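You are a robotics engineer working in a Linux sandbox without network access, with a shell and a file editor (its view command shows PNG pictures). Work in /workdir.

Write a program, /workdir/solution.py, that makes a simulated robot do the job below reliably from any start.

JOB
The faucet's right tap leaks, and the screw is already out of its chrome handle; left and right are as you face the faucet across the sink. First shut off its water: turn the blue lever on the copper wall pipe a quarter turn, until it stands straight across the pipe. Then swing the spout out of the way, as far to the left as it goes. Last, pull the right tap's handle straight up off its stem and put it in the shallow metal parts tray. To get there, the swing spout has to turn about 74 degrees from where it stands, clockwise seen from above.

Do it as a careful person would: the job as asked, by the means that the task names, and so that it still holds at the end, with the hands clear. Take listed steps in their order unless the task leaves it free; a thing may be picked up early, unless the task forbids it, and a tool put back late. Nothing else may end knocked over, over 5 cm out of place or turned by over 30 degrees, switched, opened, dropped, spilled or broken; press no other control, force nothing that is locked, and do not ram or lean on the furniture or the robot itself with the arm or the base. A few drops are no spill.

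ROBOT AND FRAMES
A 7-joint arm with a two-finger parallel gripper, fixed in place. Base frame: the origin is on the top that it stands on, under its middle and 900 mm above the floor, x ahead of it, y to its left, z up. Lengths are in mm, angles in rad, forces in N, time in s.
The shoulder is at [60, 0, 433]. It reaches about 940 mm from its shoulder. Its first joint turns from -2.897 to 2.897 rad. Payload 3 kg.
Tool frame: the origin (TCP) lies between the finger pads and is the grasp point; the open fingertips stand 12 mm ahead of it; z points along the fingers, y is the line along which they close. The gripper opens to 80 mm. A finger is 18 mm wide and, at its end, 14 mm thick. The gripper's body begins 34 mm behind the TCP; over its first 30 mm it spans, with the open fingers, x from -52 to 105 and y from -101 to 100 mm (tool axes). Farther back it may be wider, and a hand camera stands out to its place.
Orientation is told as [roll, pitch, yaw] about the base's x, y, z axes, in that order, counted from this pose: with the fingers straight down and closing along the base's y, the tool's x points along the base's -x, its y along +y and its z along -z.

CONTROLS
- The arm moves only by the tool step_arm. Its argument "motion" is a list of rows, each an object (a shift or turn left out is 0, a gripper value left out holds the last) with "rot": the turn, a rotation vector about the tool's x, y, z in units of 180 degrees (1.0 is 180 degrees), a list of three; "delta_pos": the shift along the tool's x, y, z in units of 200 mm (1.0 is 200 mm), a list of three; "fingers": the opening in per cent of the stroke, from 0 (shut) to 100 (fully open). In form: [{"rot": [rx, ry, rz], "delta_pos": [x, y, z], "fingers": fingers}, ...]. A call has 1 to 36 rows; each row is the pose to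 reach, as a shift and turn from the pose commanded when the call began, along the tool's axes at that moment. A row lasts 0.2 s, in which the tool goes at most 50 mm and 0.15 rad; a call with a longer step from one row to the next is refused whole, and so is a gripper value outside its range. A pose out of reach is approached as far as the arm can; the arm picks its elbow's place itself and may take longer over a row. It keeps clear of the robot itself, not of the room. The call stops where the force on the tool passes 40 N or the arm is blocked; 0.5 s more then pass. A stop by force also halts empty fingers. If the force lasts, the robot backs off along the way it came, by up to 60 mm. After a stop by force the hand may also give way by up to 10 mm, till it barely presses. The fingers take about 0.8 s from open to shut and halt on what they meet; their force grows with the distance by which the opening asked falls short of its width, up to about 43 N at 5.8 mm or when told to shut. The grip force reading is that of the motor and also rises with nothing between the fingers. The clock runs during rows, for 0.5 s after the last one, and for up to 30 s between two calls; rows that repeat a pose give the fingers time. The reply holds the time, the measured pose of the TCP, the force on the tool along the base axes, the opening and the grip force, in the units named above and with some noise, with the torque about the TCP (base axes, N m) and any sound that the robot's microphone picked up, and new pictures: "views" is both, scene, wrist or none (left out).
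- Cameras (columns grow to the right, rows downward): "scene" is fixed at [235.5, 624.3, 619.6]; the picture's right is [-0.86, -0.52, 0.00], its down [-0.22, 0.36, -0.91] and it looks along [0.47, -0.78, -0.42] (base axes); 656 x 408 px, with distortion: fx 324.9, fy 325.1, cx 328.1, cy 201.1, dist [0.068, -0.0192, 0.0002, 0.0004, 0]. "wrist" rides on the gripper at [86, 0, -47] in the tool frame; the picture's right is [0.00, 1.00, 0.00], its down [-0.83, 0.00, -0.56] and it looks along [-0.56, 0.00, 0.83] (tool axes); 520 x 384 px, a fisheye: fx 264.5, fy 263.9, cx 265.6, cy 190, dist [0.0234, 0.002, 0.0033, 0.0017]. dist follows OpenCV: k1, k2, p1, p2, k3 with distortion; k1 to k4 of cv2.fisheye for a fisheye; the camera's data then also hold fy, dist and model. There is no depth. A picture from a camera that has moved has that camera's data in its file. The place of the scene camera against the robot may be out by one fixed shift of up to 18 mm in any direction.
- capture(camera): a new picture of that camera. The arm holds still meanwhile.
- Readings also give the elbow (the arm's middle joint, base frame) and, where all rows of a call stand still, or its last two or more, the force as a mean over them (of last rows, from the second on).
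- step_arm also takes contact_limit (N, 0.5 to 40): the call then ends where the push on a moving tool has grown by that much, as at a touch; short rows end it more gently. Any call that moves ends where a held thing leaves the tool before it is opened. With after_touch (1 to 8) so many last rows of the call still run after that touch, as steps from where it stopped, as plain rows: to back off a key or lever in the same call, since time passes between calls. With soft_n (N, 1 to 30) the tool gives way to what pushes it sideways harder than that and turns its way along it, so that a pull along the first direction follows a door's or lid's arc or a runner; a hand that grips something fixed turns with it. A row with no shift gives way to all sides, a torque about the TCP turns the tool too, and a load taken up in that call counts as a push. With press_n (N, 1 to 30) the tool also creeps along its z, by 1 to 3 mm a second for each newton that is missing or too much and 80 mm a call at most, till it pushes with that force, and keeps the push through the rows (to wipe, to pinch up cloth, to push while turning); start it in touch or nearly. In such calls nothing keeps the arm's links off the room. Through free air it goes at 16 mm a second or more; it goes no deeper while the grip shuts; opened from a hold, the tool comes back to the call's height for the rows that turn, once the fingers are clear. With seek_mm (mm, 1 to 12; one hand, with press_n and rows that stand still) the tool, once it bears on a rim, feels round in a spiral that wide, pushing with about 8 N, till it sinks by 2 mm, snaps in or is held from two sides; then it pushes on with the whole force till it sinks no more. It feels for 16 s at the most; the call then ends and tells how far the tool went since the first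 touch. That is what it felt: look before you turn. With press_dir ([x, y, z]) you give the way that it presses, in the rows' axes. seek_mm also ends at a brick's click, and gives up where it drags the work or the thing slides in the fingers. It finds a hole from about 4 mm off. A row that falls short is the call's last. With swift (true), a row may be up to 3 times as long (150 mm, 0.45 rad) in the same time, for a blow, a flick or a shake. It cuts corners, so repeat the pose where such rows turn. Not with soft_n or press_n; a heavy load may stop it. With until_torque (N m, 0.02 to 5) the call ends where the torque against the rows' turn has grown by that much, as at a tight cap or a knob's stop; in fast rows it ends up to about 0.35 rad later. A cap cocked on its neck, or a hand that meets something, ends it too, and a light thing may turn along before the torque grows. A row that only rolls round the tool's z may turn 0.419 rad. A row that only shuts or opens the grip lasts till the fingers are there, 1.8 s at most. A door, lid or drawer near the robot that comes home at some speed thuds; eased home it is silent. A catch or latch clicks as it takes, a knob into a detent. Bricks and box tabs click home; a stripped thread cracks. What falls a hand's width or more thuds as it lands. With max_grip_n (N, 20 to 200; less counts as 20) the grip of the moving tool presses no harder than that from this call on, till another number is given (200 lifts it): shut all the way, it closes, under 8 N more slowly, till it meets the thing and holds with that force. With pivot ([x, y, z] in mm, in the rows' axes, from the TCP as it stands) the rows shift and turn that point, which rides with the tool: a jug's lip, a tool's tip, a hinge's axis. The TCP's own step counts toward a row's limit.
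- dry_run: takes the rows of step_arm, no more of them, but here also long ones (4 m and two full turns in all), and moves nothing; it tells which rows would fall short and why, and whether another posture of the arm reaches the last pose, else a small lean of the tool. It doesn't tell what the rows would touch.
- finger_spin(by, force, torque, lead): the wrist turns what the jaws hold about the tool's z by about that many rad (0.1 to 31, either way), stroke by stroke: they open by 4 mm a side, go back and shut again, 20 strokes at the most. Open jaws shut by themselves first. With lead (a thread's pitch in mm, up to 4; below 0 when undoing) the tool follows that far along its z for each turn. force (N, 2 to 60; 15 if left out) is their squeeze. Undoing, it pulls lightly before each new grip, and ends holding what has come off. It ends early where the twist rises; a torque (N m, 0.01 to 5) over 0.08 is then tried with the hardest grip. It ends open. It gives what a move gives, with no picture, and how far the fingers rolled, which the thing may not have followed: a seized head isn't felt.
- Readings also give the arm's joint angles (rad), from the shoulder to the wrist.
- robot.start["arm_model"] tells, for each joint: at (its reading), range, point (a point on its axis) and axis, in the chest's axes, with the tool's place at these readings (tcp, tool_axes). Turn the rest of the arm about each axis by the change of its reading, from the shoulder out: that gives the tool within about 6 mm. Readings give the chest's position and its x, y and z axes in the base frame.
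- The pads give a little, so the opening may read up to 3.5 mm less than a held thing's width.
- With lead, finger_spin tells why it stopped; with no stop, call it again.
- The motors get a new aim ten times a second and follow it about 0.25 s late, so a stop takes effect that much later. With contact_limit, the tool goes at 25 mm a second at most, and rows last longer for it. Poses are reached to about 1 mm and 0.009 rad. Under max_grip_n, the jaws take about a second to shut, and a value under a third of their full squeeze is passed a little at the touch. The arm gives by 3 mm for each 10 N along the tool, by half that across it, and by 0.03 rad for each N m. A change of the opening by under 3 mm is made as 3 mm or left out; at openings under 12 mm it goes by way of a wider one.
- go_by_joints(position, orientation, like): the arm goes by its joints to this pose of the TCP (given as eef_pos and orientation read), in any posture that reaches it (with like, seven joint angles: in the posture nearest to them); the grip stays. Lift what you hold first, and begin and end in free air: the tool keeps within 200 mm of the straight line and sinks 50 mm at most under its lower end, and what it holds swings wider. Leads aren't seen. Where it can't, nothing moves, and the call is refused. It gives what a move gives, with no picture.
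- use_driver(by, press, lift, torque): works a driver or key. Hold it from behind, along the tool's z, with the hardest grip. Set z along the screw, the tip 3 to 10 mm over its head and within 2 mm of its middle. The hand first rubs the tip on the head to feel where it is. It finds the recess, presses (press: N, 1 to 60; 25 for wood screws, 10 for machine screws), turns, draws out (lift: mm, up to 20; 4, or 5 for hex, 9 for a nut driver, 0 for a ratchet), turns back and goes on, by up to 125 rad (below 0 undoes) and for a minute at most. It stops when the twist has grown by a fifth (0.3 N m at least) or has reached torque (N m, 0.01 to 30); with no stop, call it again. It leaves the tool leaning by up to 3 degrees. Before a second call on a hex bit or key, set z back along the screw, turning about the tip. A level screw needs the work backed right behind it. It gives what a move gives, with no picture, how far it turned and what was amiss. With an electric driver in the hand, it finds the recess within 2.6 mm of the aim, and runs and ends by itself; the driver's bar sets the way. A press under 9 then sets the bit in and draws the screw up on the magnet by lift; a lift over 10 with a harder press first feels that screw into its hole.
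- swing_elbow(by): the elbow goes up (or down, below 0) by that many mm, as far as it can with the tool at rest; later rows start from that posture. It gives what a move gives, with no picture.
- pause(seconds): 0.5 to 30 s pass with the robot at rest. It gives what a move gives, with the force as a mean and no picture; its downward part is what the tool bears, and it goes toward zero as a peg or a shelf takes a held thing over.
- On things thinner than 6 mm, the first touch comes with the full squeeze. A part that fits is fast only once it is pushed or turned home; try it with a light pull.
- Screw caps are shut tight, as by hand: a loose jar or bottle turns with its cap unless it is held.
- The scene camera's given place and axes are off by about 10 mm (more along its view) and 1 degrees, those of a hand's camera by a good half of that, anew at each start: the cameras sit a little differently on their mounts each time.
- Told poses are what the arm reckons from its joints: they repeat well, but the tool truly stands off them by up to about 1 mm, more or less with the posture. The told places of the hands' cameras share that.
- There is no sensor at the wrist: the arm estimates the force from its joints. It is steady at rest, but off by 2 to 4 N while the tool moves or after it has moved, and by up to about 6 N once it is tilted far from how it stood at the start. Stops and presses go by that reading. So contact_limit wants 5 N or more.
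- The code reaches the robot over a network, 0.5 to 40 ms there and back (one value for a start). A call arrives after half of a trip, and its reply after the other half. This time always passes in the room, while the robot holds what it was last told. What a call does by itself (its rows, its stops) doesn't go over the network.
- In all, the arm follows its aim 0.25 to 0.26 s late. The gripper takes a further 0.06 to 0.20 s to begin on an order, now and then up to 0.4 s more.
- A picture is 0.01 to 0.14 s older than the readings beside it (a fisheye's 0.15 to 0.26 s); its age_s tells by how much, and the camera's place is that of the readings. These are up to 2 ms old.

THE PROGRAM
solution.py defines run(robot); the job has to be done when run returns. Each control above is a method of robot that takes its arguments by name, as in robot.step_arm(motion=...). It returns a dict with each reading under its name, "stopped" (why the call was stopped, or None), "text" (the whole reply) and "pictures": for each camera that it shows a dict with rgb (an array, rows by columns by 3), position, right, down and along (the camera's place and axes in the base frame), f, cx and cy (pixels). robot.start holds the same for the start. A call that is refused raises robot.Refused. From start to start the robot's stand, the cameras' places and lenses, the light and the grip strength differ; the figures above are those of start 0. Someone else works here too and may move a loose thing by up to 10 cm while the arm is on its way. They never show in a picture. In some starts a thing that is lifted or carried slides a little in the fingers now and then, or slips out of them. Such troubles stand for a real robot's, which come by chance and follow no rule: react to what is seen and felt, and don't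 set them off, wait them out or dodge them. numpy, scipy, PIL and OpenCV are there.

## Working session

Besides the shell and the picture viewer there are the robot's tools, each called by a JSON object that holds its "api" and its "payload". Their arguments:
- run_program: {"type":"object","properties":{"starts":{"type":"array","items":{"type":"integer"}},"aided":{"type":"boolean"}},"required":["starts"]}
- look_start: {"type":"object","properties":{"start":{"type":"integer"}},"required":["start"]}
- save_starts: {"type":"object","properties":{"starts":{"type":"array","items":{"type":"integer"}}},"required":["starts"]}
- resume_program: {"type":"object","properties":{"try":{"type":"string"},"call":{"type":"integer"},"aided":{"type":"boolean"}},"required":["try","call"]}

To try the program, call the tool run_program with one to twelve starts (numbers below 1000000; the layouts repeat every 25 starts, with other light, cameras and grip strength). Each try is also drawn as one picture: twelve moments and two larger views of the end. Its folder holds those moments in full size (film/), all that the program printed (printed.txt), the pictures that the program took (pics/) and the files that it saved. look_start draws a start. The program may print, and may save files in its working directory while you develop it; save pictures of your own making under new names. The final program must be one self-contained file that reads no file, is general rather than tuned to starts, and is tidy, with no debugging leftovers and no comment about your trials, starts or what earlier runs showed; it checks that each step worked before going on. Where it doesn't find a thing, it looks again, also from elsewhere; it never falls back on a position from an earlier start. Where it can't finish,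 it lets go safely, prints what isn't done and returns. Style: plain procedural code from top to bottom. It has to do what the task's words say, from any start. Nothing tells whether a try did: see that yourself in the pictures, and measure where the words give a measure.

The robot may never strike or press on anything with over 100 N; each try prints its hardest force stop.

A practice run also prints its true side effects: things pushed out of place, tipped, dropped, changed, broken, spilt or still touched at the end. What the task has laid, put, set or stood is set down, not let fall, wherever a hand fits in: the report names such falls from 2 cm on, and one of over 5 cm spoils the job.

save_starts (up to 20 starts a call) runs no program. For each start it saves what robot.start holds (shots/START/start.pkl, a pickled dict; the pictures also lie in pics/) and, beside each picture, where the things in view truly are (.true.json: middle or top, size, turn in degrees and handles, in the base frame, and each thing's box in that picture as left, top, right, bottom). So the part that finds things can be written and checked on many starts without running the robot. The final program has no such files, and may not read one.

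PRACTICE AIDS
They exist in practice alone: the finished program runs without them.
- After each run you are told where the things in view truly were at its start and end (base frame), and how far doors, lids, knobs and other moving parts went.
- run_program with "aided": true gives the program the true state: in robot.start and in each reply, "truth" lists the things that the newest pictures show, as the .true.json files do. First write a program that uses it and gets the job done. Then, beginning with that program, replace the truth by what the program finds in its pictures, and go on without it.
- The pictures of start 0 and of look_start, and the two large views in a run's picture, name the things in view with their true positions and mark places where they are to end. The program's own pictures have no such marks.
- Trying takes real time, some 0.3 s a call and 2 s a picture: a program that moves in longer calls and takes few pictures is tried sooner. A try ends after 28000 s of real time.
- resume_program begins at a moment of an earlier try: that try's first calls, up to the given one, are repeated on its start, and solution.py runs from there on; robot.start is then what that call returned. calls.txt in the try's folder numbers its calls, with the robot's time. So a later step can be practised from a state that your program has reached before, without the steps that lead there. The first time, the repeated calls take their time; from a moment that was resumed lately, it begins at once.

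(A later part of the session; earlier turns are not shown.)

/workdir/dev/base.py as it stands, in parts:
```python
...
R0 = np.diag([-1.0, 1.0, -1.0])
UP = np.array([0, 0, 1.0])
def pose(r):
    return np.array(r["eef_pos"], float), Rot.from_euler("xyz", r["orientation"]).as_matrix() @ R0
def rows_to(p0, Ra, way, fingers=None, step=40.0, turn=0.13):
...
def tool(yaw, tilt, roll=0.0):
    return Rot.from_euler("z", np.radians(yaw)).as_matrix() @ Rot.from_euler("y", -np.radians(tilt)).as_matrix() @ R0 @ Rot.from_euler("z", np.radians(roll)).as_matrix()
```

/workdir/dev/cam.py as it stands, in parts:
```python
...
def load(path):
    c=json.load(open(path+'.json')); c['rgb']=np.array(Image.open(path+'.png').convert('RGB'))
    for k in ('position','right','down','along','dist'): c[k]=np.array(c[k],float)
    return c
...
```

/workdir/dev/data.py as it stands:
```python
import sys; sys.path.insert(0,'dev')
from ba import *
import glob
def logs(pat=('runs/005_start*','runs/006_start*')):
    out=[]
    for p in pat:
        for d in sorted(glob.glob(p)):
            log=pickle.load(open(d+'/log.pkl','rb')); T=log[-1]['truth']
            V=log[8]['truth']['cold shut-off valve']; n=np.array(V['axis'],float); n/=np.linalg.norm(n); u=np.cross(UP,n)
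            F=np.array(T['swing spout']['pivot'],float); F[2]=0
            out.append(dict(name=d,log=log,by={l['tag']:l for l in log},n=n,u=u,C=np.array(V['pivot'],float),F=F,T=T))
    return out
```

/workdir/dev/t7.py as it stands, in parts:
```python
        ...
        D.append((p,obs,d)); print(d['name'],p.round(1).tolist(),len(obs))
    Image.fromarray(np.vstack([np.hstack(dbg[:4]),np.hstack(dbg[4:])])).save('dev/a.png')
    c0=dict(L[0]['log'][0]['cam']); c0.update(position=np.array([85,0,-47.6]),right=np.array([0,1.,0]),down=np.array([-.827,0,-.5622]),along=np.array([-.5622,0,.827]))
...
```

```bash
cd /workdir; cat > dev/collect_run.py <<'E'
def run(robot):
    S = {"r": robot.start}
    log = []
    T = {}
    def note(r):
        if "eef_pos" in r: S["r"] = r
        for t in r.get("truth", []): T[t["name"]] = t
    note(robot.start)
    S["cmd"] = pose(S["r"])
    out_file = open("detail.txt", "w")
    def short(r): return f"p={r['eef_pos']} F={r['force']} w={r['width']} gf={r['gripper_force']} q={r['joint angles']} stop={r['stopped']}"
    def say(*a): print(*a, file=out_file, flush=True)
    def go(way, tag="", fingers=None, step=40.0, **kw):
        p, R = S["cmd"]
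        rows = rows_to(p, R, way, fingers, step)
        r = robot.step_arm(motion=rows, **kw); note(r)
        S["cmd"] = pose(r) if r["stopped"] else way[-1]
        say(tag, len(rows), "miss", np.round(way[-1][0] - pose(r)[0], 1), short(r))
        if r["stopped"] and tag != "touch": print(tag, r["stopped"][:90])
        return r
    def look(tag):
        r = robot.capture(camera="wrist"); note(r)
        log.append(dict(tag=tag, cam=r["pictures"]["wrist"], r={k: v for k, v in S["r"].items() if k != "pictures"}, truth=dict(T)))
    def grip(f):
        note(robot.step_arm(motion=[{"fingers": f}])); say("grip", short(S["r"]))
    def out(az, rad=400, z=520): return np.array([60 + rad * np.cos(np.radians(az)), rad * np.sin(np.radians(az)), z]), tool(az, 12)
    def joints(az):
        q, Q = out(az)
        r = robot.go_by_joints(position=q.tolist(), orientation=Rot.from_matrix(Q @ R0).as_euler("xyz").tolist(), like=[np.radians(az), -0.5, 0, 2.3, 0, 1.1, 0]); note(r)
        S["cmd"] = pose(r)
    def to_stop(path, a0, a1, a2, da, rise, tag):
        go([path(a) for a in np.linspace(a0, a1, 18)], tag, step=12)
        t = path(a1 + da)[0] - path(a1)[0]; t /= np.linalg.norm(t)
        ref = -np.dot(S["r"]["force"], t)
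        fs = []
        for a in np.arange(a1 + da, a2, da):
            r = go([path(a)], f"{tag}{a:.1f}")
            t = path(a + da)[0] - path(a)[0]; t /= np.linalg.norm(t)
            f = -np.dot(r["force"], t); fs.append(round(f))
            if f > ref + rise or r["stopped"]: break
        print(tag, round(ref), fs, a)
        return a
    try:
        p, R = pose(S["r"])
        az0 = np.degrees(np.arctan2(p[1], p[0] - 60))
        azs = [-90, -60, -30, 0, 30, 60, 90]
        if az0 > 0: azs = azs[::-1]
        joints(az0)
        for az in azs:
            joints(az); look(f"survey{az}")
        V = T["cold shut-off valve"]; n = np.array(V["axis"], float); n /= np.linalg.norm(n); u = np.cross(UP, n)
        H = np.degrees(np.arctan2(-n[1], -n[0]))
        C = np.array(V["pivot"], float) + 3 * n
        azl = np.degrees(np.arctan2(C[1], C[0] - 60))
        joints(azl)
        go([(C + 130 * n - 70 * u + 150 * UP, tool(H - 20, 15))], "lv1"); look("lever1")
        go([(C + 130 * n + 70 * u + 150 * UP, tool(H + 20, 15))], "lv2"); look("lever2")
        def lp(a):
            t = np.radians(a); d = u * np.sin(t) + UP * np.cos(t); tt = u * np.cos(t) - UP * np.sin(t)
            Q = tool(H, np.interp(a, [25, 75], [38, 18]))
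            return C + 85 * d - 8.5 * tt - 1.5 * n - Q @ [0, -14, 12], Q
        q, Q = lp(-8)
        go([(q + 70 * n + 40 * UP, Q)], "pre"); look("lever3")
        grip(0)
        go([(q, Q)], "in", step=12)
        a = to_stop(lp, -8, 82, 105, 1.0, 9, "lever")
        p, R = lp(a - 12)
        go([(p, R), (p + 60 * UP + 80 * n, R)], "off", step=15)
        grip(100)
        go([(C + 130 * n + 50 * u + 120 * UP, tool(H, 15))], "lv7"); look("lever7")
        go([out(azl)], "back")
        joints(azl)
        F = np.array(T["swing spout"]["pivot"], float); F[2] = 0
        azf = np.degrees(np.arctan2(F[1], F[0] - 60))
        joints(azf)
        go([(F + 110 * n - 40 * u + 280 * UP, tool(H, 0))], "f1"); look("faucet1")
        go([(F + 60 * n + 110 * u + 240 * UP, tool(H + 50, 0))], "f2"); look("faucet2")
        def sp(b, z=143):
            t = np.radians(b); e = n * np.cos(t) + u * np.sin(t); tt = u * np.cos(t) - n * np.sin(t)
            return F + 105 * e + 8 * tt + 14 * u + 9 * n + z * UP, tool(H, 8)
        go([sp(30, 220)], "spre"); look("faucet3")
        grip(0)
        go([sp(30)], "sin", step=12)
        b = to_stop(sp, 30, -52, -75, -0.7, 9, "spout")
        go([sp(b + 10), sp(b + 10, 230)], "soff", step=15)
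        grip(100)
        go([(F + 60 * n - 40 * u + 260 * UP, tool(H, 0))], "f6"); look("faucet6")
        G = F + 50.8 * u + 60 * UP
        go([(G + 10 * n + 120 * UP, tool(H, 0))], "h1"); look("handle1")
        go([(G + 45 * n + 10 * u + 130 * UP, tool(H + 80, 0))], "h2"); look("handle2")
        Q = tool(H + 45, 20); back = -Q[:, 2]
        go([(G + 110 * UP + 10 * n + 10 * u, Q)], "over"); look("handle3")
        go([(G + 55 * back, Q)], "pre"); look("handle4")
        grip(75)
        go([(G, Q)], "in", step=6, contact_limit=8)
        grip(0); look("held")
        go([(G + 45 * UP, Q)], "up", step=4); look("up")
        print("up", S["r"]["width"], T["cold tap handle"]["centre"], T["cold tap handle"]["tilt"])
        Q2 = tool(H + 60, 20); ahead = np.array([np.cos(np.radians(H + 60)), np.sin(np.radians(H + 60)), 0])
        tray = np.array(T["parts tray"]["centre"], float); tray[2] = 0
        go([(F + 260 * u + 30 * n + 105 * UP, Q)], "carry1"); look("carry1")
        go([(tray - 80 * ahead + 170 * UP, Q2)], "carry2"); look("tray1")
        print("tray", tray, T["parts tray"]["centre"], T["parts tray"]["yaw"], S["r"]["width"], T["cold tap handle"]["centre"], T["cold tap handle"]["tilt"])
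        tray = np.array(T["parts tray"]["centre"], float); tray[2] = 0
        P = tray + 15 * n
        go([(P + 110 * UP, Q2)], "above"); look("tray2")
        go([(P + 52 * UP, Q2)], "low", step=15); look("tray3")
        r = go([(P + 20 * UP, Q2)], "touch", step=2, contact_limit=6); look("touch")
        print("touch", r["eef_pos"][2], r["width"], T["cold tap handle"]["centre"], T["cold tap handle"]["tilt"], T["parts tray"]["centre"])
        grip(75)
        p, R = S["cmd"]
        go([(p - 50 * Q2[:, 2], Q2), (p + 130 * UP, Q2)], "away", step=15, fingers=75); grip(100); look("away1")
        go([(p + 160 * UP - 20 * n, tool(H + 10, 0))], "away"); look("away2")
    finally:
        pickle.dump(log, open("log.pkl", "wb"))
E
cat dev/base.py dev/collect_run.py > solution.py
```

```text
(no output)
```

{"api": "run_program", "payload": {"starts": [5,6,7,8], "aided": true}}

```text
start 5: the program ran to its end; ended at 114 s after 108 calls; force stops 0; side effects: none; picture: runs/008_start5/film.png
truly, at the start (base frame, mm): cold shut-off valve middle [703.0, 251.0, 285.0], turned to 90.0 degrees (shut 0.0, open 90.0); swing spout middle [252.0, 578.0, 121.0], turned to 17.0 degrees (shut -60.0, open 60.0); spout outlet middle [212.0, 504.0, 137.0], turned to 0.0 degrees (shut 0.0, open 0.0)
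truly, at the end (base frame, mm): cold shut-off valve middle [742.0, 212.0, 230.0], turned to -0.0 degrees (shut 0.0, open 90.0); swing spout middle [218.0, 654.0, 121.0], turned to -60.0 degrees (shut -60.0, open 60.0); cold tap middle [319.0, 600.0, 55.0], turned to 0.0 degrees (shut 0.0, open 180.0); hot shut-off valve middle [594.0, 360.0, 230.0], turned to -0.0 degrees (shut 0.0, open 90.0); cold tap handle middle [519.0, 197.0, 28.0], turned -30.0 degrees; new washer middle [534.0, 244.0, 6.0], turned -45.0 degrees; small o-ring middle [556.0, 217.0, 5.0], turned -45.0 degrees; parts tray middle [527.0, 209.0, 7.0], turned -45.0 degrees; new washer middle [509.0, 262.0, 6.0], turned -45.0 degrees; worn washer middle [580.0, 191.0, 6.0], turned -45.0 degrees; thread tape spool middle [640.0, 124.0, 8.0], turned -45.0 degrees; cold index cap middle [693.0, 198.0, 2.0], turned -45.0 degrees; combination wrench middle [438.0, 57.0, 5.0], turned -103.0 degrees; flat screwdriver middle [311.0, 134.0, 13.0], turned -111.0 degrees; cold handle screw middle [735.0, 156.0, 6.0], turned -45.0 degrees; lid middle [718.0, 81.0, 24.0], turned -45.0 degrees
truly, parts that move: cold shut-off valve turns from 0 (shut) to 90 (open) degrees: 90 at the start, -0 to 90 on the way, -0 at the end; swing spout turns from -60 (shut) to 60 (open) degrees: 17 at the start, -60 to 17 on the way, -60 at the end; spout outlet turns from 0 (shut) to 0 (open) degrees: 0 at the start, 0 to 0 on the way, 0 at the end; hot shut-off valve turns from 0 (shut) to 90 (open) degrees: -0 at the start, -0 to -0 on the way, -0 at the end; nuts drawer slides from 0 (shut) to 115 (open) mm: 0 at the start, 0 to 0 on the way, 0 at the end; caps drawer slides from 0 (shut) to 115 (open) mm: 0 at the start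, 0 to 0 on the way, 0 at the end; cold tap turns from 0 (shut) to 180 (open) degrees: 0 at the start, 0 to 0 on the way, 0 at the end
lever 15 [15, 15, 15, 14, 15, 15, 15, 16, 16, 15, 16, 16, 18, 20, 23, 24, 27] 99.0
spout 3 [2, 2, 2, 2, 2, 2, 2, 2, 2, 2, 2, 2, 5, 8, 9, 15] -63.200000000000045
up 36.2 [319.0, 597.0, 97.0] 0
tray [527. 209.   0.] [527.0, 209.0, 7.0] -45.0 36.2 [551.0, 130.0, 159.0] 0
touch 36.4 36.2 [519.0, 197.0, 28.0] 0 [527.0, 209.0, 7.0]

start 6: the program ran to its end; ended at 114 s after 110 calls; force stops 0; side effects: none; picture: runs/008_start6/film.png
truly, at the start (base frame, mm): cold shut-off valve middle [286.0, -597.0, 285.0], turned to 90.0 degrees (shut 0.0, open 90.0); swing spout middle [613.0, -145.0, 121.0], turned to 17.0 degrees (shut -60.0, open 60.0)
truly, at the end (base frame, mm): swing spout middle [689.0, -112.0, 121.0], turned to -60.0 degrees (shut -60.0, open 60.0); cold tap middle [636.0, -213.0, 55.0], turned to 0.0 degrees (shut 0.0, open 180.0); hot shut-off valve middle [395.0, -488.0, 230.0], turned to -0.0 degrees (shut 0.0, open 90.0); new washer middle [278.0, -423.0, 6.0], turned -135.0 degrees; small o-ring middle [254.0, -451.0, 5.0], turned -133.0 degrees; parts tray middle [242.0, -416.0, 7.0], turned -134.0 degrees; worn washer middle [225.0, -469.0, 6.0], turned -134.0 degrees; new washer middle [295.0, -398.0, 6.0], turned -134.0 degrees; thread tape spool middle [159.0, -534.0, 8.0], turned -135.0 degrees; cold index cap middle [233.0, -587.0, 2.0], turned -135.0 degrees; combination wrench middle [92.0, -332.0, 5.0], turned 167.0 degrees; flat screwdriver middle [170.0, -205.0, 13.0], turned 159.0 degrees; cold handle screw middle [191.0, -629.0, 6.0], turned -135.0 degrees; lid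 middle [117.0, -612.0, 24.0], turned -135.0 degrees; grease tub middle [117.0, -612.0, 13.0], turned -135.0 degrees; adjustable spanner middle [14.0, -396.0, 8.0], turned 159.0 degrees
truly, parts that move: cold shut-off valve turns from 0 (shut) to 90 (open) degrees: 90 at the start, -0 to 90 on the way, -0 at the end; swing spout turns from -60 (shut) to 60 (open) degrees: 17 at the start, -60 to 17 on the way, -60 at the end; spout outlet turns from 0 (shut) to 0 (open) degrees: 0 at the start, 0 to 0 on the way, 0 at the end; hot shut-off valve turns from 0 (shut) to 90 (open) degrees: -0 at the start, -0 to -0 on the way, -0 at the end; aerators drawer slides from 0 (shut) to 115 (open) mm: 0 at the start, 0 to 0 on the way, 0 at the end; nuts drawer slides from 0 (shut) to 115 (open) mm: 0 at the start, 0 to 0 on the way, 0 at the end; caps drawer slides from 0 (shut) to 115 (open) mm: 0 at the start, 0 to 0 on the way, 0 at the end; cold tap turns from 0 (shut) to 180 (open) degrees: 0 at the start, 0 to 0 on the way, 0 at the end
lever 18 [18, 18, 18, 18, 19, 19, 18, 19, 19, 19, 19, 19, 18, 21, 24, 25, 29] 99.0
spout 10 [9, 9, 9, 8, 8, 8, 9, 9, 10, 10, 10, 9, 9, 10, 12, 15, 18, 21] -64.60000000000005
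up 36.3 [634.0, -214.0, 97.0] 0
carry1 stopped in row 6: the held thing left the tool; the commanded pose is now the measured one
tray [ 244. -421.    0.] [244.0, -421.0, 7.0] -135.0 0.0 [634.0, -278.0, 33.0] 144
touch 19.4 0.0 [662.0, -278.0, 21.0] 97 [244.0, -421.0, 7.0]

start 7: the program ran to its end; ended at 109 s after 104 calls; force stops 0; side effects: none; picture: runs/008_start7/film.png
truly, at the start (base frame, mm): cold shut-off valve middle [562.0, 392.0, 285.0], turned to 90.0 degrees (shut 0.0, open 90.0); swing spout middle [110.0, 719.0, 121.0], turned to 17.0 degrees (shut -60.0, open 60.0); spout outlet middle [71.0, 645.0, 137.0], turned to 0.0 degrees (shut 0.0, open 0.0); hot shut-off valve middle [452.0, 502.0, 230.0], turned to -0.0 degrees (shut 0.0, open 90.0)
truly, at the end (base frame, mm): cold shut-off valve middle [600.0, 354.0, 230.0], turned to -0.0 degrees (shut 0.0, open 90.0); swing spout middle [77.0, 795.0, 121.0], turned to -60.0 degrees (shut -60.0, open 60.0); cold tap middle [177.0, 742.0, 55.0], turned to 0.0 degrees (shut 0.0, open 180.0); cold tap handle middle [378.0, 336.0, 28.0], turned -31.0 degrees; new washer middle [392.0, 386.0, 6.0], turned -45.0 degrees; small o-ring middle [415.0, 359.0, 5.0], turned -45.0 degrees; parts tray middle [385.0, 350.0, 7.0], turned -45.0 degrees; new washer middle [368.0, 403.0, 6.0], turned -45.0 degrees; worn washer middle [438.0, 333.0, 6.0], turned -45.0 degrees; thread tape spool middle [498.0, 265.0, 8.0], turned -45.0 degrees; cold index cap middle [551.0, 340.0, 2.0], turned -45.0 degrees; combination wrench middle [297.0, 198.0, 5.0], turned -103.0 degrees; flat screwdriver middle [169.0, 276.0, 13.0], turned -111.0 degrees; cold handle screw middle [594.0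, 297.0, 6.0], turned -45.0 degrees; lid middle [576.0, 223.0, 24.0], turned -45.0 degrees; grease tub middle [576.0, 223.0, 13.0], turned -45.0 degrees
truly, parts that move: cold shut-off valve turns from 0 (shut) to 90 (open) degrees: 90 at the start, -0 to 90 on the way, -0 at the end; swing spout turns from -60 (shut) to 60 (open) degrees: 17 at the start, -60 to 17 on the way, -60 at the end; spout outlet turns from 0 (shut) to 0 (open) degrees: 0 at the start, 0 to 0 on the way, 0 at the end; hot shut-off valve turns from 0 (shut) to 90 (open) degrees: -0 at the start, -0 to -0 on the way, -0 at the end; aerators drawer slides from 0 (shut) to 115 (open) mm: 0 at the start, 0 to 0 on the way, 0 at the end; nuts drawer slides from 0 (shut) to 115 (open) mm: 0 at the start, 0 to 0 on the way, 0 at the end; caps drawer slides from 0 (shut) to 115 (open) mm: 0 at the start, 0 to 0 on the way, 0 at the end; cold tap turns from 0 (shut) to 180 (open) degrees: 0 at the start, 0 to 0 on the way, 0 at the end
lever 16 [16, 16, 16, 16, 16, 16, 16, 15, 15, 16, 16, 18, 19, 23, 25] 97.0
spout 5 [6, 6, 7, 6, 6, 6, 7, 6, 6, 5, 7, 10, 12, 15] -61.80000000000004
up 35.7 [179.0, 739.0, 98.0] 3
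tray [385. 350.   0.] [385.0, 350.0, 7.0] -45.0 35.7 [410.0, 269.0, 159.0] 7
touch 40.6 35.7 [378.0, 337.0, 30.0] 6 [385.0, 350.0, 7.0]

start 8: the program ran to its end; ended at 116 s after 111 calls; force stops 0; side effects: none; picture: runs/008_start8/film.png
truly, at the start (base frame, mm): cold shut-off valve middle [703.0, 251.0, 285.0], turned to 90.0 degrees (shut 0.0, open 90.0); swing spout middle [252.0, 578.0, 121.0], turned to 17.0 degrees (shut -60.0, open 60.0)
truly, at the end (base frame, mm): cold shut-off valve middle [742.0, 212.0, 230.0], turned to -0.0 degrees (shut 0.0, open 90.0); swing spout middle [218.0, 654.0, 121.0], turned to -60.0 degrees (shut -60.0, open 60.0); small o-ring middle [553.0, 216.0, 5.0], turned -48.0 degrees; new washer middle [529.0, 242.0, 6.0], turned -45.0 degrees; parts tray middle [522.0, 207.0, 7.0], turned -45.0 degrees; worn washer middle [575.0, 189.0, 6.0], turned -45.0 degrees; new washer middle [505.0, 260.0, 6.0], turned -45.0 degrees; thread tape spool middle [640.0, 124.0, 8.0], turned -45.0 degrees; cold index cap middle [693.0, 198.0, 2.0], turned -45.0 degrees; combination wrench middle [438.0, 57.0, 5.0], turned -103.0 degrees; flat screwdriver middle [311.0, 134.0, 13.0], turned -111.0 degrees; cold handle screw middle [735.0, 156.0, 6.0], turned -45.0 degrees; lid middle [718.0, 81.0, 24.0], turned -45.0 degrees; grease tub middle [718.0, 81.0, 13.0], turned -45.0 degrees; adjustable spanner middle [502.0, -21.0, 8.0], turned -111.0 degrees; aerator middle [799.0, 120.0, 5.0], turned -45.0 degrees
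truly, parts that move: cold shut-off valve turns from 0 (shut) to 90 (open) degrees: 90 at the start, -0 to 90 on the way, -0 at the end; swing spout turns from -60 (shut) to 60 (open) degrees: 17 at the start, -60 to 17 on the way, -60 at the end; hot shut-off valve turns from 0 (shut) to 90 (open) degrees: -0 at the start, -0 to -0 on the way, -0 at the end; aerators drawer slides from 0 (shut) to 115 (open) mm: 0 at the start, 0 to 0 on the way, 0 at the end; nuts drawer slides from 0 (shut) to 115 (open) mm: 0 at the start, 0 to 0 on the way, 0 at the end; caps drawer slides from 0 (shut) to 115 (open) mm: 0 at the start, 0 to 0 on the way, 0 at the end; spout outlet turns from 0 (shut) to 0 (open) degrees: 0 at the start, 0 to 0 on the way, 0 at the end
lever 16 [17, 17, 16, 16, 17, 17, 17, 18, 18, 18, 17, 17, 17, 18, 21, 21, 25] 99.0
spout 7 [6, 7, 6, 6, 6, 5, 5, 6, 5, 6, 6, 6, 6, 6, 6, 11, 13, 15, 17] -65.30000000000005
up 31.6 [313.0, 599.0, 62.0] 24
carry1 stopped in row 1: the held thing left the tool; the commanded pose is now the measured one
tray [527. 209.   0.] [527.0, 209.0, 7.0] -45.0 0.0 [312.0, 599.0, 61.0] 28
touch 20.3 0.0 [312.0, 599.0, 61.0] 28 [527.0, 209.0, 7.0]
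```

```bash
cd /workdir; for s in 6 8 7; do grep -E "^(in|grip|up|carry|above|low|touch)" runs/008_start$s/detail.txt | tail -11 | sed 's/q=\[[^]]*\]//' | cut -c1-210; echo; done; python3 - <<'E'
import sys; sys.path.insert(0,'dev')
from data import *
ims=[]
for s in (6,8,7):
  log=pickle.load(open(f'runs/008_start{s}/log.pkl','rb'))
  for l in log:
    if l['tag'] in('held','up','carry1'):
      im=l['cam']['rgb'].copy(); cv2.putText(im,f"{s} "+l['tag'],(40,20),0,0.6,(255,0,0),2); ims.append(im)
while len(ims)%3: ims.append(ims[0]*0)
Image.fromarray(np.vstack([np.hstack(ims[i:i+3]) for i in range(0,len(ims),3)])).save('dev/a.png')
E
```

```text
grip p=[618.0, -212.9, 111.9] F=[0.7, 0.5, -0.6] w=59.6 gf=0.0  stop=None
in 10 miss [-0.  -0.9  0.3] p=[636.1, -212.0, 59.7] F=[0.3, -0.1, 0.7] w=59.6 gf=0.1  stop=None
grip p=[636.0, -214.2, 60.3] F=[1.4, -3.0, -0.1] w=36.3 gf=33.8  stop=None
up 12 miss [-0.8 -0.8  0.1] p=[636.9, -212.1, 104.9] F=[-1.4, -0.9, -2.6] w=36.3 gf=33.5  stop=None
carry1 6 miss [-18.5 -13.9   0.5] p=[485.4, -325.7, 104.5] F=[0.6, 0.6, -2.9] w=0.0 gf=25.6  stop=stopped in row 6: the held thing left the tool; the commanded pose is now the measured one
carry2 9 miss [0.3 0.1 0.2] p=[166.4, -441.8, 169.8] F=[1.6, 1.2, -0.9] w=0.0 gf=25.6  stop=None
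above 3 miss [-0.4 -0.1  0.4] p=[233.8, -410.3, 109.6] F=[-2.0, -0.7, -0.3] w=0.0 gf=25.7  stop=None
low 4 miss [-0.1  0.4  0. ] p=[233.5, -410.8, 52.0] F=[-0.5, -0.1, 0.8] w=0.0 gf=25.6  stop=None
touch 16 miss [ 0.2 -0.1  0.6] p=[233.2, -410.3, 19.4] F=[0.7, 0.4, 0.7] w=0.0 gf=26.1  stop=None
grip p=[233.0, -410.5, 19.8] F=[0.9, -0.1, 1.5] w=60.7 gf=0.1  stop=None
grip p=[233.4, -410.5, 149.4] F=[0.7, -0.6, -2.8] w=79.9 gf=0.1  stop=None

grip p=[316.9, 579.8, 111.2] F=[-0.9, -0.5, -0.2] w=59.6 gf=0.0  stop=None
in 10 miss [2.3 0.8 0.3] p=[316.6, 599.3, 59.7] F=[0.1, -0.5, 0.7] w=59.6 gf=0.0  stop=None
grip p=[318.8, 599.0, 60.0] F=[2.2, 0.5, 0.3] w=36.1 gf=40.8  stop=None
up 12 miss [ 2.1  0.9 -0.2] p=[316.8, 599.2, 105.2] F=[1.2, -0.2, -0.6] w=31.6 gf=0.0  stop=None
carry1 6 miss [ 125.4 -163.4    0.5] p=[320.2, 594.3, 104.5] F=[0.5, -0.1, 0.4] w=0.0 gf=28.6  stop=stopped in row 1: the held thing left the tool; the commanded pose is now the measured one
carry2 13 miss [ 0.  -1.2 -0.3] p=[547.7, 132.9, 170.3] F=[-0.5, -2.1, 0.4] w=0.0 gf=28.4  stop=None
above 3 miss [-0.   0.1 -0.7] p=[516.4, 198.3, 110.7] F=[1.8, -0.8, 2.1] w=0.0 gf=28.6  stop=None
low 4 miss [-0.2 -0.5 -0.1] p=[516.6, 198.9, 52.1] F=[0.9, -0.6, 1.2] w=0.0 gf=28.6  stop=None
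touch 16 miss [-0.6 -0.  -0.3] p=[517.0, 198.4, 20.3] F=[-0.2, 0.6, 1.7] w=0.0 gf=28.4  stop=None
grip p=[517.0, 198.4, 20.3] F=[-0.5, 0.8, 1.4] w=59.9 gf=0.1  stop=None
grip p=[516.4, 198.4, 150.5] F=[-1.0, -0.2, 0.3] w=80.1 gf=0.1  stop=None

grip p=[176.8, 725.4, 114.4] F=[0.3, -0.4, 1.7] w=59.8 gf=0.1  stop=None
in 10 miss [ 0.  -2.3 -2.8] p=[176.9, 744.4, 62.8] F=[-1.1, -1.4, 1.9] w=59.8 gf=0.1  stop=None
grip p=[178.0, 744.1, 62.8] F=[1.8, -1.1, 1.9] w=36.0 gf=37.7  stop=None
up 12 miss [-0.5 -2.9 -3. ] p=[177.4, 745.0, 108.0] F=[-0.9, -0.4, 0.5] w=35.7 gf=38.1  stop=None
carry1 6 miss [-0.3 -2.3 -2.3] p=[303.9, 575.2, 107.3] F=[-0.7, -0.6, 0.5] w=35.7 gf=37.9  stop=None
carry2 9 miss [ 0.4 -1.3  0.2] p=[405.3, 274.0, 169.8] F=[-0.9, 0.6, 0.1] w=35.7 gf=38.0  stop=None
above 3 miss [-0.5 -2.8 -0.4] p=[374.9, 342.2, 110.4] F=[-0.4, -1.7, 0.8] w=35.7 gf=37.9  stop=None
low 4 miss [ 0.5 -2.5  0.3] p=[373.9, 341.9, 51.7] F=[-0.2, -0.2, 1.2] w=35.7 gf=38.1  stop=None
touch 16 miss [  0.7  -2.6 -20.6] p=[373.7, 342.0, 40.6] F=[-1.1, -1.1, 1.5] w=35.7 gf=38.1  stop=stopped in row 8: the force on the tool changed by as much as was asked; the commanded pose now lies on the row'
grip p=[373.7, 342.0, 40.5] F=[-0.9, -1.2, 1.5] w=59.8 gf=0.2  stop=None
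grip p=[374.9, 342.2, 170.3] F=[-1.1, -0.9, 0.3] w=79.8 gf=0.0  stop=None
```

View /workdir/dev/a.png

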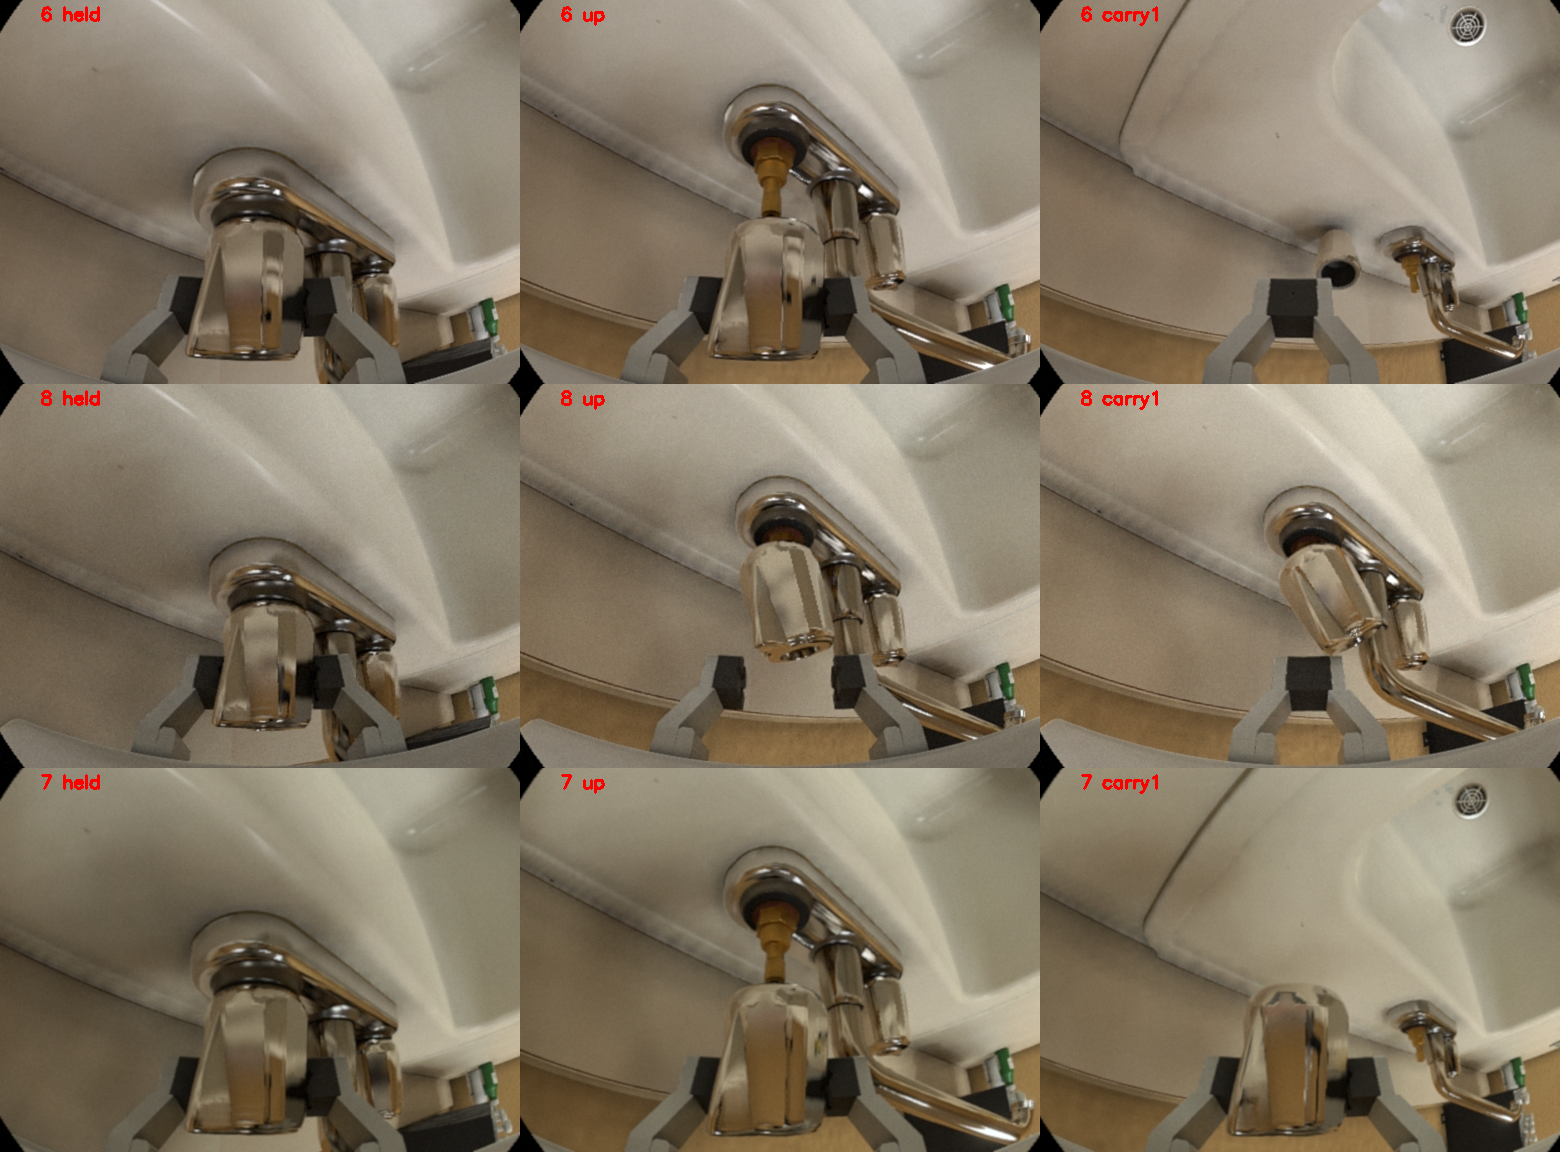

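```bash
cd /workdir; python3 - <<'E'
s=open('dev/collect_run.py').read()
a=s.index('        go([(G + 45 * UP, Q)], "up"')
b=s.index('    finally:')
s=s[:a]+'''        def held(r): return r["width"] > 25 and r["gripper_force"] > 10 and not r["stopped"]
        def hinfo():
            h = T["cold tap handle"]; c = np.array(h["centre"]) - F
            return f"handle u={c @ u:.0f} n={c @ n:.0f} z={c[2]:.0f} tilt={h['tilt']} yaw={h['yaw'] - H + 90:.0f}"
        Q2 = tool(H + 60, 20)
        tray = np.array(T["parts tray"]["centre"], float); tray[2] = 0
        P = tray + 15 * n
        ok = held(go([(G + 43 * UP, Q)], "up", step=4))
        ok = ok and held(go([(G + 43 * UP + 50 * u, Q), (G + 8 * UP + 85 * u, Q), (F + 300 * u + 68 * UP, Q)], "carry1", step=15))
        ok = ok and held(go([(P + 68 * UP, Q2)], "carry2", step=15))
        if ok:
            look("tray2")
            print("tray", tray, T["parts tray"]["centre"], T["parts tray"]["yaw"], hinfo())
            r = go([(P + 20 * UP, Q2)], "touch", step=2, contact_limit=6); look("touch")
            print("touch", r["eef_pos"][2], r["width"], hinfo())
            grip(75)
            p, R = S["cmd"]
            go([(p - 50 * Q2[:, 2], Q2), (p + 130 * UP, Q2)], "away", step=15, fingers=75); grip(100); look("away1")
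            go([(p + 160 * UP - 20 * n, tool(H + 10, 0))], "away"); look("away2")
        else:
            p, R = pose(S["r"]); print("LOST at", np.round([(p - F) @ u, (p - F) @ n]))
            go([(p + 150 * UP + 30 * n, R)], "rise", fingers=100)
            x = (p - F) @ u
            go([(F + (x - 40) * u + 60 * n + 260 * UP, tool(H, 0))], "s"); look("search1")
            go([(F + x * u + 80 * n + 260 * UP, tool(H + 60, 0))], "s"); look("search2")
            print(hinfo())
        c = np.array(T["cold tap handle"]["centre"], float) - F
        for k, (yaw, du, dn, z) in enumerate(((0, 0, 0, 170), (45, 10, 20, 160), (90, 10, 40, 180), (-40, -10, 20, 200))):
            least = 10 if c @ u < 230 else 90
            go([(F + (c @ u + du) * u + max(c @ n + dn, least + (yaw != 0) * 15) * n + max(z, 200 if c @ u < 130 else 0) * UP, tool(H + yaw, 0))], "c"); look(f"close{k}")
        print(hinfo())
'''+s[b:]
s=s.replace('''        go([(G + 10 * n + 120 * UP''','''        tray = np.array(T["parts tray"]["centre"], float); tray[2] = 0
        go([(F + 200 * u + 100 * n + 260 * UP, tool(H + 30, 0)), (tray + 240 * UP - 20 * u + 10 * n, tool(H + 60, 0))], "t0"); look("tray0")
        go([(F + 200 * u + 100 * n + 260 * UP, tool(H + 30, 0))], "t0")
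        go([(G + 10 * n + 120 * UP''')
s=s.replace('print(tag, round(ref), fs, a)','say(tag, round(ref), fs, a)').replace('-8, 82, 105','-8, 86, 105').replace('30, -52, -75','30, -56, -75')
open('dev/collect_run2.py','w').write(s)
E
cat dev/base.py dev/collect_run2.py > solution.py
```

```text
(no output)
```

{"api": "run_program", "payload": {"starts": [6,8,9,10,13,14], "aided": true}}

```text
start 6: the program ran to its end; ended at 115 s after 100 calls; force stops 0; side effects: none; picture: runs/009_start6/film.png
truly, at the start (base frame, mm): cold shut-off valve middle [286.0, -597.0, 285.0], turned to 90.0 degrees (shut 0.0, open 90.0); swing spout middle [613.0, -145.0, 121.0], turned to 17.0 degrees (shut -60.0, open 60.0)
truly, at the end (base frame, mm): swing spout middle [689.0, -112.0, 121.0], turned to -60.0 degrees (shut -60.0, open 60.0); cold tap middle [636.0, -213.0, 55.0], turned to 0.0 degrees (shut 0.0, open 180.0); cold tap cartridge middle [636.0, -213.0, 32.0], turned -135.0 degrees; hot index cap middle [708.0, -141.0, 76.0], turned 45.0 degrees; hot tap handle middle [711.0, -138.0, 52.0], turned 45.0 degrees; hot shut-off valve middle [395.0, -488.0, 230.0], turned to -0.0 degrees (shut 0.0, open 90.0); new washer middle [297.0, -403.0, 6.0], turned -135.0 degrees; flat screwdriver middle [170.0, -205.0, 13.0], turned 159.0 degrees; new washer middle [279.0, -428.0, 6.0], turned -135.0 degrees; parts tray middle [244.0, -421.0, 7.0], turned -135.0 degrees; small o-ring middle [253.0, -450.0, 5.0], turned -135.0 degrees; worn washer middle [226.0, -474.0, 6.0], turned -135.0 degrees
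truly, parts that move: cold shut-off valve turns from 0 (shut) to 90 (open) degrees: 90 at the start, -0 to 90 on the way, -0 at the end; swing spout turns from -60 (shut) to 60 (open) degrees: 17 at the start, -60 to 17 on the way, -60 at the end; spout outlet turns from 0 (shut) to 0 (open) degrees: 0 at the start, 0 to 0 on the way, 0 at the end; hot shut-off valve turns from 0 (shut) to 90 (open) degrees: -0 at the start, -0 to -0 on the way, -0 at the end; aerators drawer slides from 0 (shut) to 115 (open) mm: 0 at the start, 0 to 0 on the way, 0 at the end; nuts drawer slides from 0 (shut) to 115 (open) mm: 0 at the start, 0 to 0 on the way, 0 at the end; caps drawer slides from 0 (shut) to 115 (open) mm: 0 at the start, 0 to 0 on the way, 0 at the end; cold tap turns from 0 (shut) to 180 (open) degrees: 0 at the start, 0 to 0 on the way, 0 at the end
carry1 stopped in row 5: the held thing left the tool; the commanded pose is now the measured one
LOST at [108.  -1.]
handle u=148 n=35 z=27 tilt=102 yaw=194
handle u=148 n=35 z=27 tilt=102 yaw=194

start 8: the program ran to its end; ended at 127 s after 107 calls; force stops 0; side effects: none; picture: runs/009_start8/film.png
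truly, at the start (base frame, mm): cold shut-off valve middle [703.0, 251.0, 285.0], turned to 90.0 degrees (shut 0.0, open 90.0); swing spout middle [252.0, 578.0, 121.0], turned to 17.0 degrees (shut -60.0, open 60.0)
truly, at the end (base frame, mm): cold shut-off valve middle [742.0, 212.0, 230.0], turned to -0.0 degrees (shut 0.0, open 90.0); swing spout middle [218.0, 654.0, 121.0], turned to -60.0 degrees (shut -60.0, open 60.0); cold tap handle middle [519.0, 197.0, 28.0], turned -32.0 degrees; hot shut-off valve middle [594.0, 360.0, 230.0], turned to -0.0 degrees (shut 0.0, open 90.0); parts tray middle [527.0, 209.0, 7.0], turned -45.0 degrees; new washer middle [534.0, 244.0, 6.0], turned -45.0 degrees; small o-ring middle [557.0, 217.0, 5.0], turned -45.0 degrees; new washer middle [509.0, 262.0, 6.0], turned -45.0 degrees; worn washer middle [580.0, 191.0, 6.0], turned -45.0 degrees; combination wrench middle [438.0, 57.0, 5.0], turned -103.0 degrees; thread tape spool middle [640.0, 124.0, 8.0], turned -45.0 degrees; flat screwdriver middle [311.0, 134.0, 13.0], turned -111.0 degrees; cold index cap middle [693.0, 198.0, 2.0], turned -45.0 degrees; adjustable spanner middle [502.0, -21.0, 8.0], turned -111.0 degrees; lid middle [718.0, 81.0, 24.0], turned -45.0 degrees; grease tub middle [718.0, 81.0, 13.0], turned -45.0 degrees
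truly, parts that move: cold shut-off valve turns from 0 (shut) to 90 (open) degrees: 90 at the start, 0 to 90 on the way, -0 at the end; swing spout turns from -60 (shut) to 60 (open) degrees: 17 at the start, -60 to 17 on the way, -60 at the end; spout outlet turns from 0 (shut) to 0 (open) degrees: 0 at the start, 0 to 0 on the way, 0 at the end; hot shut-off valve turns from 0 (shut) to 90 (open) degrees: -0 at the start, -0 to -0 on the way, -0 at the end; aerators drawer slides from 0 (shut) to 115 (open) mm: 0 at the start, 0 to 0 on the way, 0 at the end; nuts drawer slides from 0 (shut) to 115 (open) mm: 0 at the start, 0 to 0 on the way, 0 at the end; caps drawer slides from 0 (shut) to 115 (open) mm: 0 at the start, 0 to 0 on the way, 0 at the end; cold tap turns from 0 (shut) to 180 (open) degrees: 0 at the start, 0 to 0 on the way, 0 at the end
tray [527. 209.   0.] [527.0, 209.0, 7.0] -45.0 handle u=477 n=145 z=60 tilt=1 yaw=13
touch 34.7 36.1 handle u=477 n=144 z=28 tilt=1 yaw=13
handle u=477 n=144 z=28 tilt=0 yaw=13

start 9: the program ran to its end; ended at 127 s after 104 calls; force stops 0; side effects: none; picture: runs/009_start9/film.png
truly, at the start (base frame, mm): cold shut-off valve middle [286.0, -597.0, 285.0], turned to 90.0 degrees (shut 0.0, open 90.0); swing spout middle [613.0, -145.0, 121.0], turned to 17.0 degrees (shut -60.0, open 60.0)
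truly, at the end (base frame, mm): cold shut-off valve middle [247.0, -636.0, 230.0], turned to -0.0 degrees (shut 0.0, open 90.0); swing spout middle [689.0, -112.0, 121.0], turned to -60.0 degrees (shut -60.0, open 60.0); cold tap handle middle [232.0, -413.0, 28.0], turned -120.0 degrees; hot shut-off valve middle [395.0, -488.0, 230.0], turned to -0.0 degrees (shut 0.0, open 90.0); parts tray middle [244.0, -421.0, 7.0], turned -135.0 degrees; new washer middle [279.0, -428.0, 6.0], turned -135.0 degrees; small o-ring middle [253.0, -450.0, 5.0], turned -135.0 degrees; new washer middle [297.0, -403.0, 6.0], turned -135.0 degrees; worn washer middle [226.0, -474.0, 6.0], turned -135.0 degrees; combination wrench middle [92.0, -332.0, 5.0], turned 167.0 degrees; thread tape spool middle [159.0, -534.0, 8.0], turned -135.0 degrees; flat screwdriver middle [170.0, -205.0, 13.0], turned 159.0 degrees; cold index cap middle [233.0, -587.0, 2.0], turned -135.0 degrees; adjustable spanner middle [14.0, -396.0, 8.0], turned 159.0 degrees; lid middle [117.0, -612.0, 24.0], turned -135.0 degrees; grease tub middle [117.0, -612.0, 13.0], turned -135.0 degrees
truly, parts that move: cold shut-off valve turns from 0 (shut) to 90 (open) degrees: 90 at the start, 0 to 90 on the way, -0 at the end; swing spout turns from -60 (shut) to 60 (open) degrees: 17 at the start, -60 to 17 on the way, -60 at the end; hot shut-off valve turns from 0 (shut) to 90 (open) degrees: -0 at the start, -0 to -0 on the way, -0 at the end; spout outlet turns from 0 (shut) to 0 (open) degrees: 0 at the start, 0 to 0 on the way, 0 at the end; nuts drawer slides from 0 (shut) to 115 (open) mm: 0 at the start, 0 to 0 on the way, 0 at the end; caps drawer slides from 0 (shut) to 115 (open) mm: 0 at the start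, 0 to 0 on the way, 0 at the end; cold tap turns from 0 (shut) to 180 (open) degrees: 0.1 at the start, 0.1 to 0.1 on the way, 0.1 at the end
tray [ 244. -421.    0.] [244.0, -421.0, 7.0] -135.0 handle u=478 n=144 z=58 tilt=0 yaw=15
touch 36.0 36.3 handle u=478 n=144 z=28 tilt=0 yaw=15
handle u=478 n=144 z=28 tilt=0 yaw=15

start 10: the program ran to its end; ended at 120 s after 98 calls; force stops 1, the hardest at 40 N; side effects: none; picture: runs/009_start10/film.png
truly, at the start (base frame, mm): cold shut-off valve middle [562.0, 392.0, 285.0], turned to 90.0 degrees (shut 0.0, open 90.0); swing spout middle [110.0, 719.0, 121.0], turned to 17.0 degrees (shut -60.0, open 60.0)
truly, at the end (base frame, mm): cold shut-off valve middle [600.0, 354.0, 230.0], turned to -0.0 degrees (shut 0.0, open 90.0); swing spout middle [77.0, 795.0, 121.0], turned to -60.0 degrees (shut -60.0, open 60.0); cold tap handle middle [378.0, 338.0, 28.0], turned -32.0 degrees; hot shut-off valve middle [452.0, 502.0, 230.0], turned to -0.0 degrees (shut 0.0, open 90.0); parts tray middle [385.0, 350.0, 7.0], turned -45.0 degrees; new washer middle [392.0, 386.0, 6.0], turned -45.0 degrees; small o-ring middle [415.0, 359.0, 5.0], turned -45.0 degrees; new washer middle [368.0, 403.0, 6.0], turned -45.0 degrees; worn washer middle [438.0, 333.0, 6.0], turned -45.0 degrees; combination wrench middle [297.0, 198.0, 5.0], turned -103.0 degrees; thread tape spool middle [498.0, 265.0, 8.0], turned -45.0 degrees; flat screwdriver middle [169.0, 276.0, 13.0], turned -111.0 degrees; cold index cap middle [551.0, 340.0, 2.0], turned -45.0 degrees; adjustable spanner middle [361.0, 120.0, 8.0], turned -111.0 degrees; lid middle [576.0, 223.0, 24.0], turned -45.0 degrees; grease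 tub middle [576.0, 223.0, 13.0], turned -45.0 degrees
truly, parts that move: cold shut-off valve turns from 0 (shut) to 90 (open) degrees: 90 at the start, -0 to 90 on the way, -0 at the end; swing spout turns from -60 (shut) to 60 (open) degrees: 17 at the start, -60 to 17 on the way, -60 at the end; hot shut-off valve turns from 0 (shut) to 90 (open) degrees: -0 at the start, -0 to -0 on the way, -0 at the end; nuts drawer slides from 0 (shut) to 115 (open) mm: 0 at the start, 0 to 0 on the way, 0 at the end; caps drawer slides from 0 (shut) to 115 (open) mm: 0 at the start, 0 to 0 on the way, 0 at the end; spout outlet turns from 0 (shut) to 0 (open) degrees: 0 at the start, 0 to 0 on the way, 0 at the end; cold tap turns from 0 (shut) to 180 (open) degrees: 0 at the start, 0 to 0 on the way, 0 at the end
lever94.0 stopped in row 1: the force on the tool passed its limit at 40 N (the readings are from af
tray [385. 350.   0.] [385.0, 350.0, 7.0] -45.0 handle u=479 n=144 z=60 tilt=1 yaw=13
touch 36.4 36.0 handle u=479 n=144 z=28 tilt=1 yaw=13
handle u=479 n=144 z=28 tilt=0 yaw=13

start 13: the program ran to its end; ended at 123 s after 105 calls; force stops 0; side effects: none; picture: runs/009_start13/film.png
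truly, at the start (base frame, mm): cold shut-off valve middle [703.0, 251.0, 285.0], turned to 90.0 degrees (shut 0.0, open 90.0); swing spout middle [251.0, 578.0, 121.0], turned to 17.0 degrees (shut -60.0, open 60.0); spout outlet middle [212.0, 504.0, 137.0], turned to 0.0 degrees (shut 0.0, open 0.0)
truly, at the end (base frame, mm): cold shut-off valve middle [742.0, 212.0, 230.0], turned to -0.0 degrees (shut 0.0, open 90.0); swing spout middle [218.0, 654.0, 121.0], turned to -60.0 degrees (shut -60.0, open 60.0); cold tap middle [319.0, 601.0, 55.0], turned to 0.0 degrees (shut 0.0, open 180.0); cold tap handle middle [521.0, 197.0, 28.0], turned -30.0 degrees; hot shut-off valve middle [594.0, 360.0, 230.0], turned to -0.0 degrees (shut 0.0, open 90.0); parts tray middle [527.0, 209.0, 7.0], turned -45.0 degrees; new washer middle [534.0, 244.0, 6.0], turned -45.0 degrees; small o-ring middle [556.0, 217.0, 5.0], turned -45.0 degrees; new washer middle [509.0, 262.0, 6.0], turned -45.0 degrees; worn washer middle [580.0, 191.0, 6.0], turned -45.0 degrees; thread tape spool middle [640.0, 124.0, 8.0], turned -45.0 degrees; combination wrench middle [438.0, 57.0, 5.0], turned -103.0 degrees; flat screwdriver middle [311.0, 134.0, 13.0], turned -111.0 degrees; cold index cap middle [693.0, 198.0, 2.0], turned -45.0 degrees; adjustable spanner middle [502.0, -21.0, 8.0], turned -111.0 degrees; lid middle [718.0, 82.0, 24.0], turned -45.0 degrees
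truly, parts that move: cold shut-off valve turns from 0 (shut) to 90 (open) degrees: 90 at the start, -0 to 90 on the way, -0 at the end; swing spout turns from -60 (shut) to 60 (open) degrees: 17 at the start, -60 to 17 on the way, -60 at the end; spout outlet turns from 0 (shut) to 0 (open) degrees: 0 at the start, 0 to 0 on the way, 0 at the end; hot shut-off valve turns from 0 (shut) to 90 (open) degrees: -0 at the start, -0 to -0 on the way, -0 at the end; nuts drawer slides from 0 (shut) to 115 (open) mm: 0 at the start, 0 to 0 on the way, 0 at the end; caps drawer slides from 0 (shut) to 115 (open) mm: 0 at the start, 0 to 0 on the way, 0 at the end; cold tap turns from 0 (shut) to 180 (open) degrees: 0 at the start, 0 to 0 on the way, 0 at the end
tray [527. 209.   0.] [527.0, 209.0, 7.0] -45.0 handle u=479 n=144 z=60 tilt=0 yaw=15
touch 36.6 36.0 handle u=479 n=143 z=28 tilt=0 yaw=15
handle u=479 n=143 z=28 tilt=0 yaw=15

start 14: the program ran to its end; ended at 125 s after 102 calls; force stops 0; side effects: none; picture: runs/009_start14/film.png
truly, at the start (base frame, mm): cold shut-off valve middle [562.0, 392.0, 285.0], turned to 90.0 degrees (shut 0.0, open 90.0); swing spout middle [110.0, 719.0, 121.0], turned to 17.0 degrees (shut -60.0, open 60.0); spout outlet middle [71.0, 645.0, 137.0], turned to 0.0 degrees (shut 0.0, open 0.0)
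truly, at the end (base frame, mm): cold shut-off valve middle [600.0, 354.0, 230.0], turned to -0.0 degrees (shut 0.0, open 90.0); swing spout middle [77.0, 795.0, 121.0], turned to -60.0 degrees (shut -60.0, open 60.0); cold tap handle middle [377.0, 337.0, 28.0], turned -30.0 degrees; hot shut-off valve middle [452.0, 502.0, 230.0], turned to -0.0 degrees (shut 0.0, open 90.0); parts tray middle [385.0, 350.0, 7.0], turned -45.0 degrees; new washer middle [392.0, 386.0, 6.0], turned -45.0 degrees; small o-ring middle [415.0, 359.0, 5.0], turned -45.0 degrees; new washer middle [368.0, 403.0, 6.0], turned -45.0 degrees; worn washer middle [438.0, 333.0, 6.0], turned -45.0 degrees; combination wrench middle [297.0, 198.0, 5.0], turned -103.0 degrees; thread tape spool middle [498.0, 265.0, 8.0], turned -45.0 degrees; flat screwdriver middle [169.0, 276.0, 13.0], turned -111.0 degrees; cold index cap middle [551.0, 340.0, 2.0], turned -45.0 degrees; adjustable spanner middle [361.0, 120.0, 8.0], turned -111.0 degrees; lid middle [576.0, 223.0, 24.0], turned -45.0 degrees; grease tub middle [576.0, 223.0, 13.0], turned -45.0 degrees
truly, parts that move: cold shut-off valve turns from 0 (shut) to 90 (open) degrees: 90 at the start, 0 to 90 on the way, -0 at the end; swing spout turns from -60 (shut) to 60 (open) degrees: 17 at the start, -60 to 17 on the way, -60 at the end; spout outlet turns from 0 (shut) to 0 (open) degrees: 0 at the start, 0 to 0 on the way, 0 at the end; hot shut-off valve turns from 0 (shut) to 90 (open) degrees: -0 at the start, -0 to -0 on the way, -0 at the end; aerators drawer slides from 0 (shut) to 115 (open) mm: 0 at the start, 0 to 0 on the way, 0 at the end; nuts drawer slides from 0 (shut) to 115 (open) mm: 0 at the start, 0 to 0 on the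 way, 0 at the end; caps drawer slides from 0 (shut) to 115 (open) mm: 0 at the start, 0 to 0 on the way, 0 at the end; cold tap turns from 0 (shut) to 180 (open) degrees: 0 at the start, 0 to 0 on the way, 0 at the end
tray [385. 350.   0.] [385.0, 350.0, 7.0] -45.0 handle u=479 n=145 z=60 tilt=1 yaw=15
touch 35.6 36.4 handle u=479 n=145 z=28 tilt=0 yaw=15
handle u=479 n=145 z=28 tilt=0 yaw=15
```

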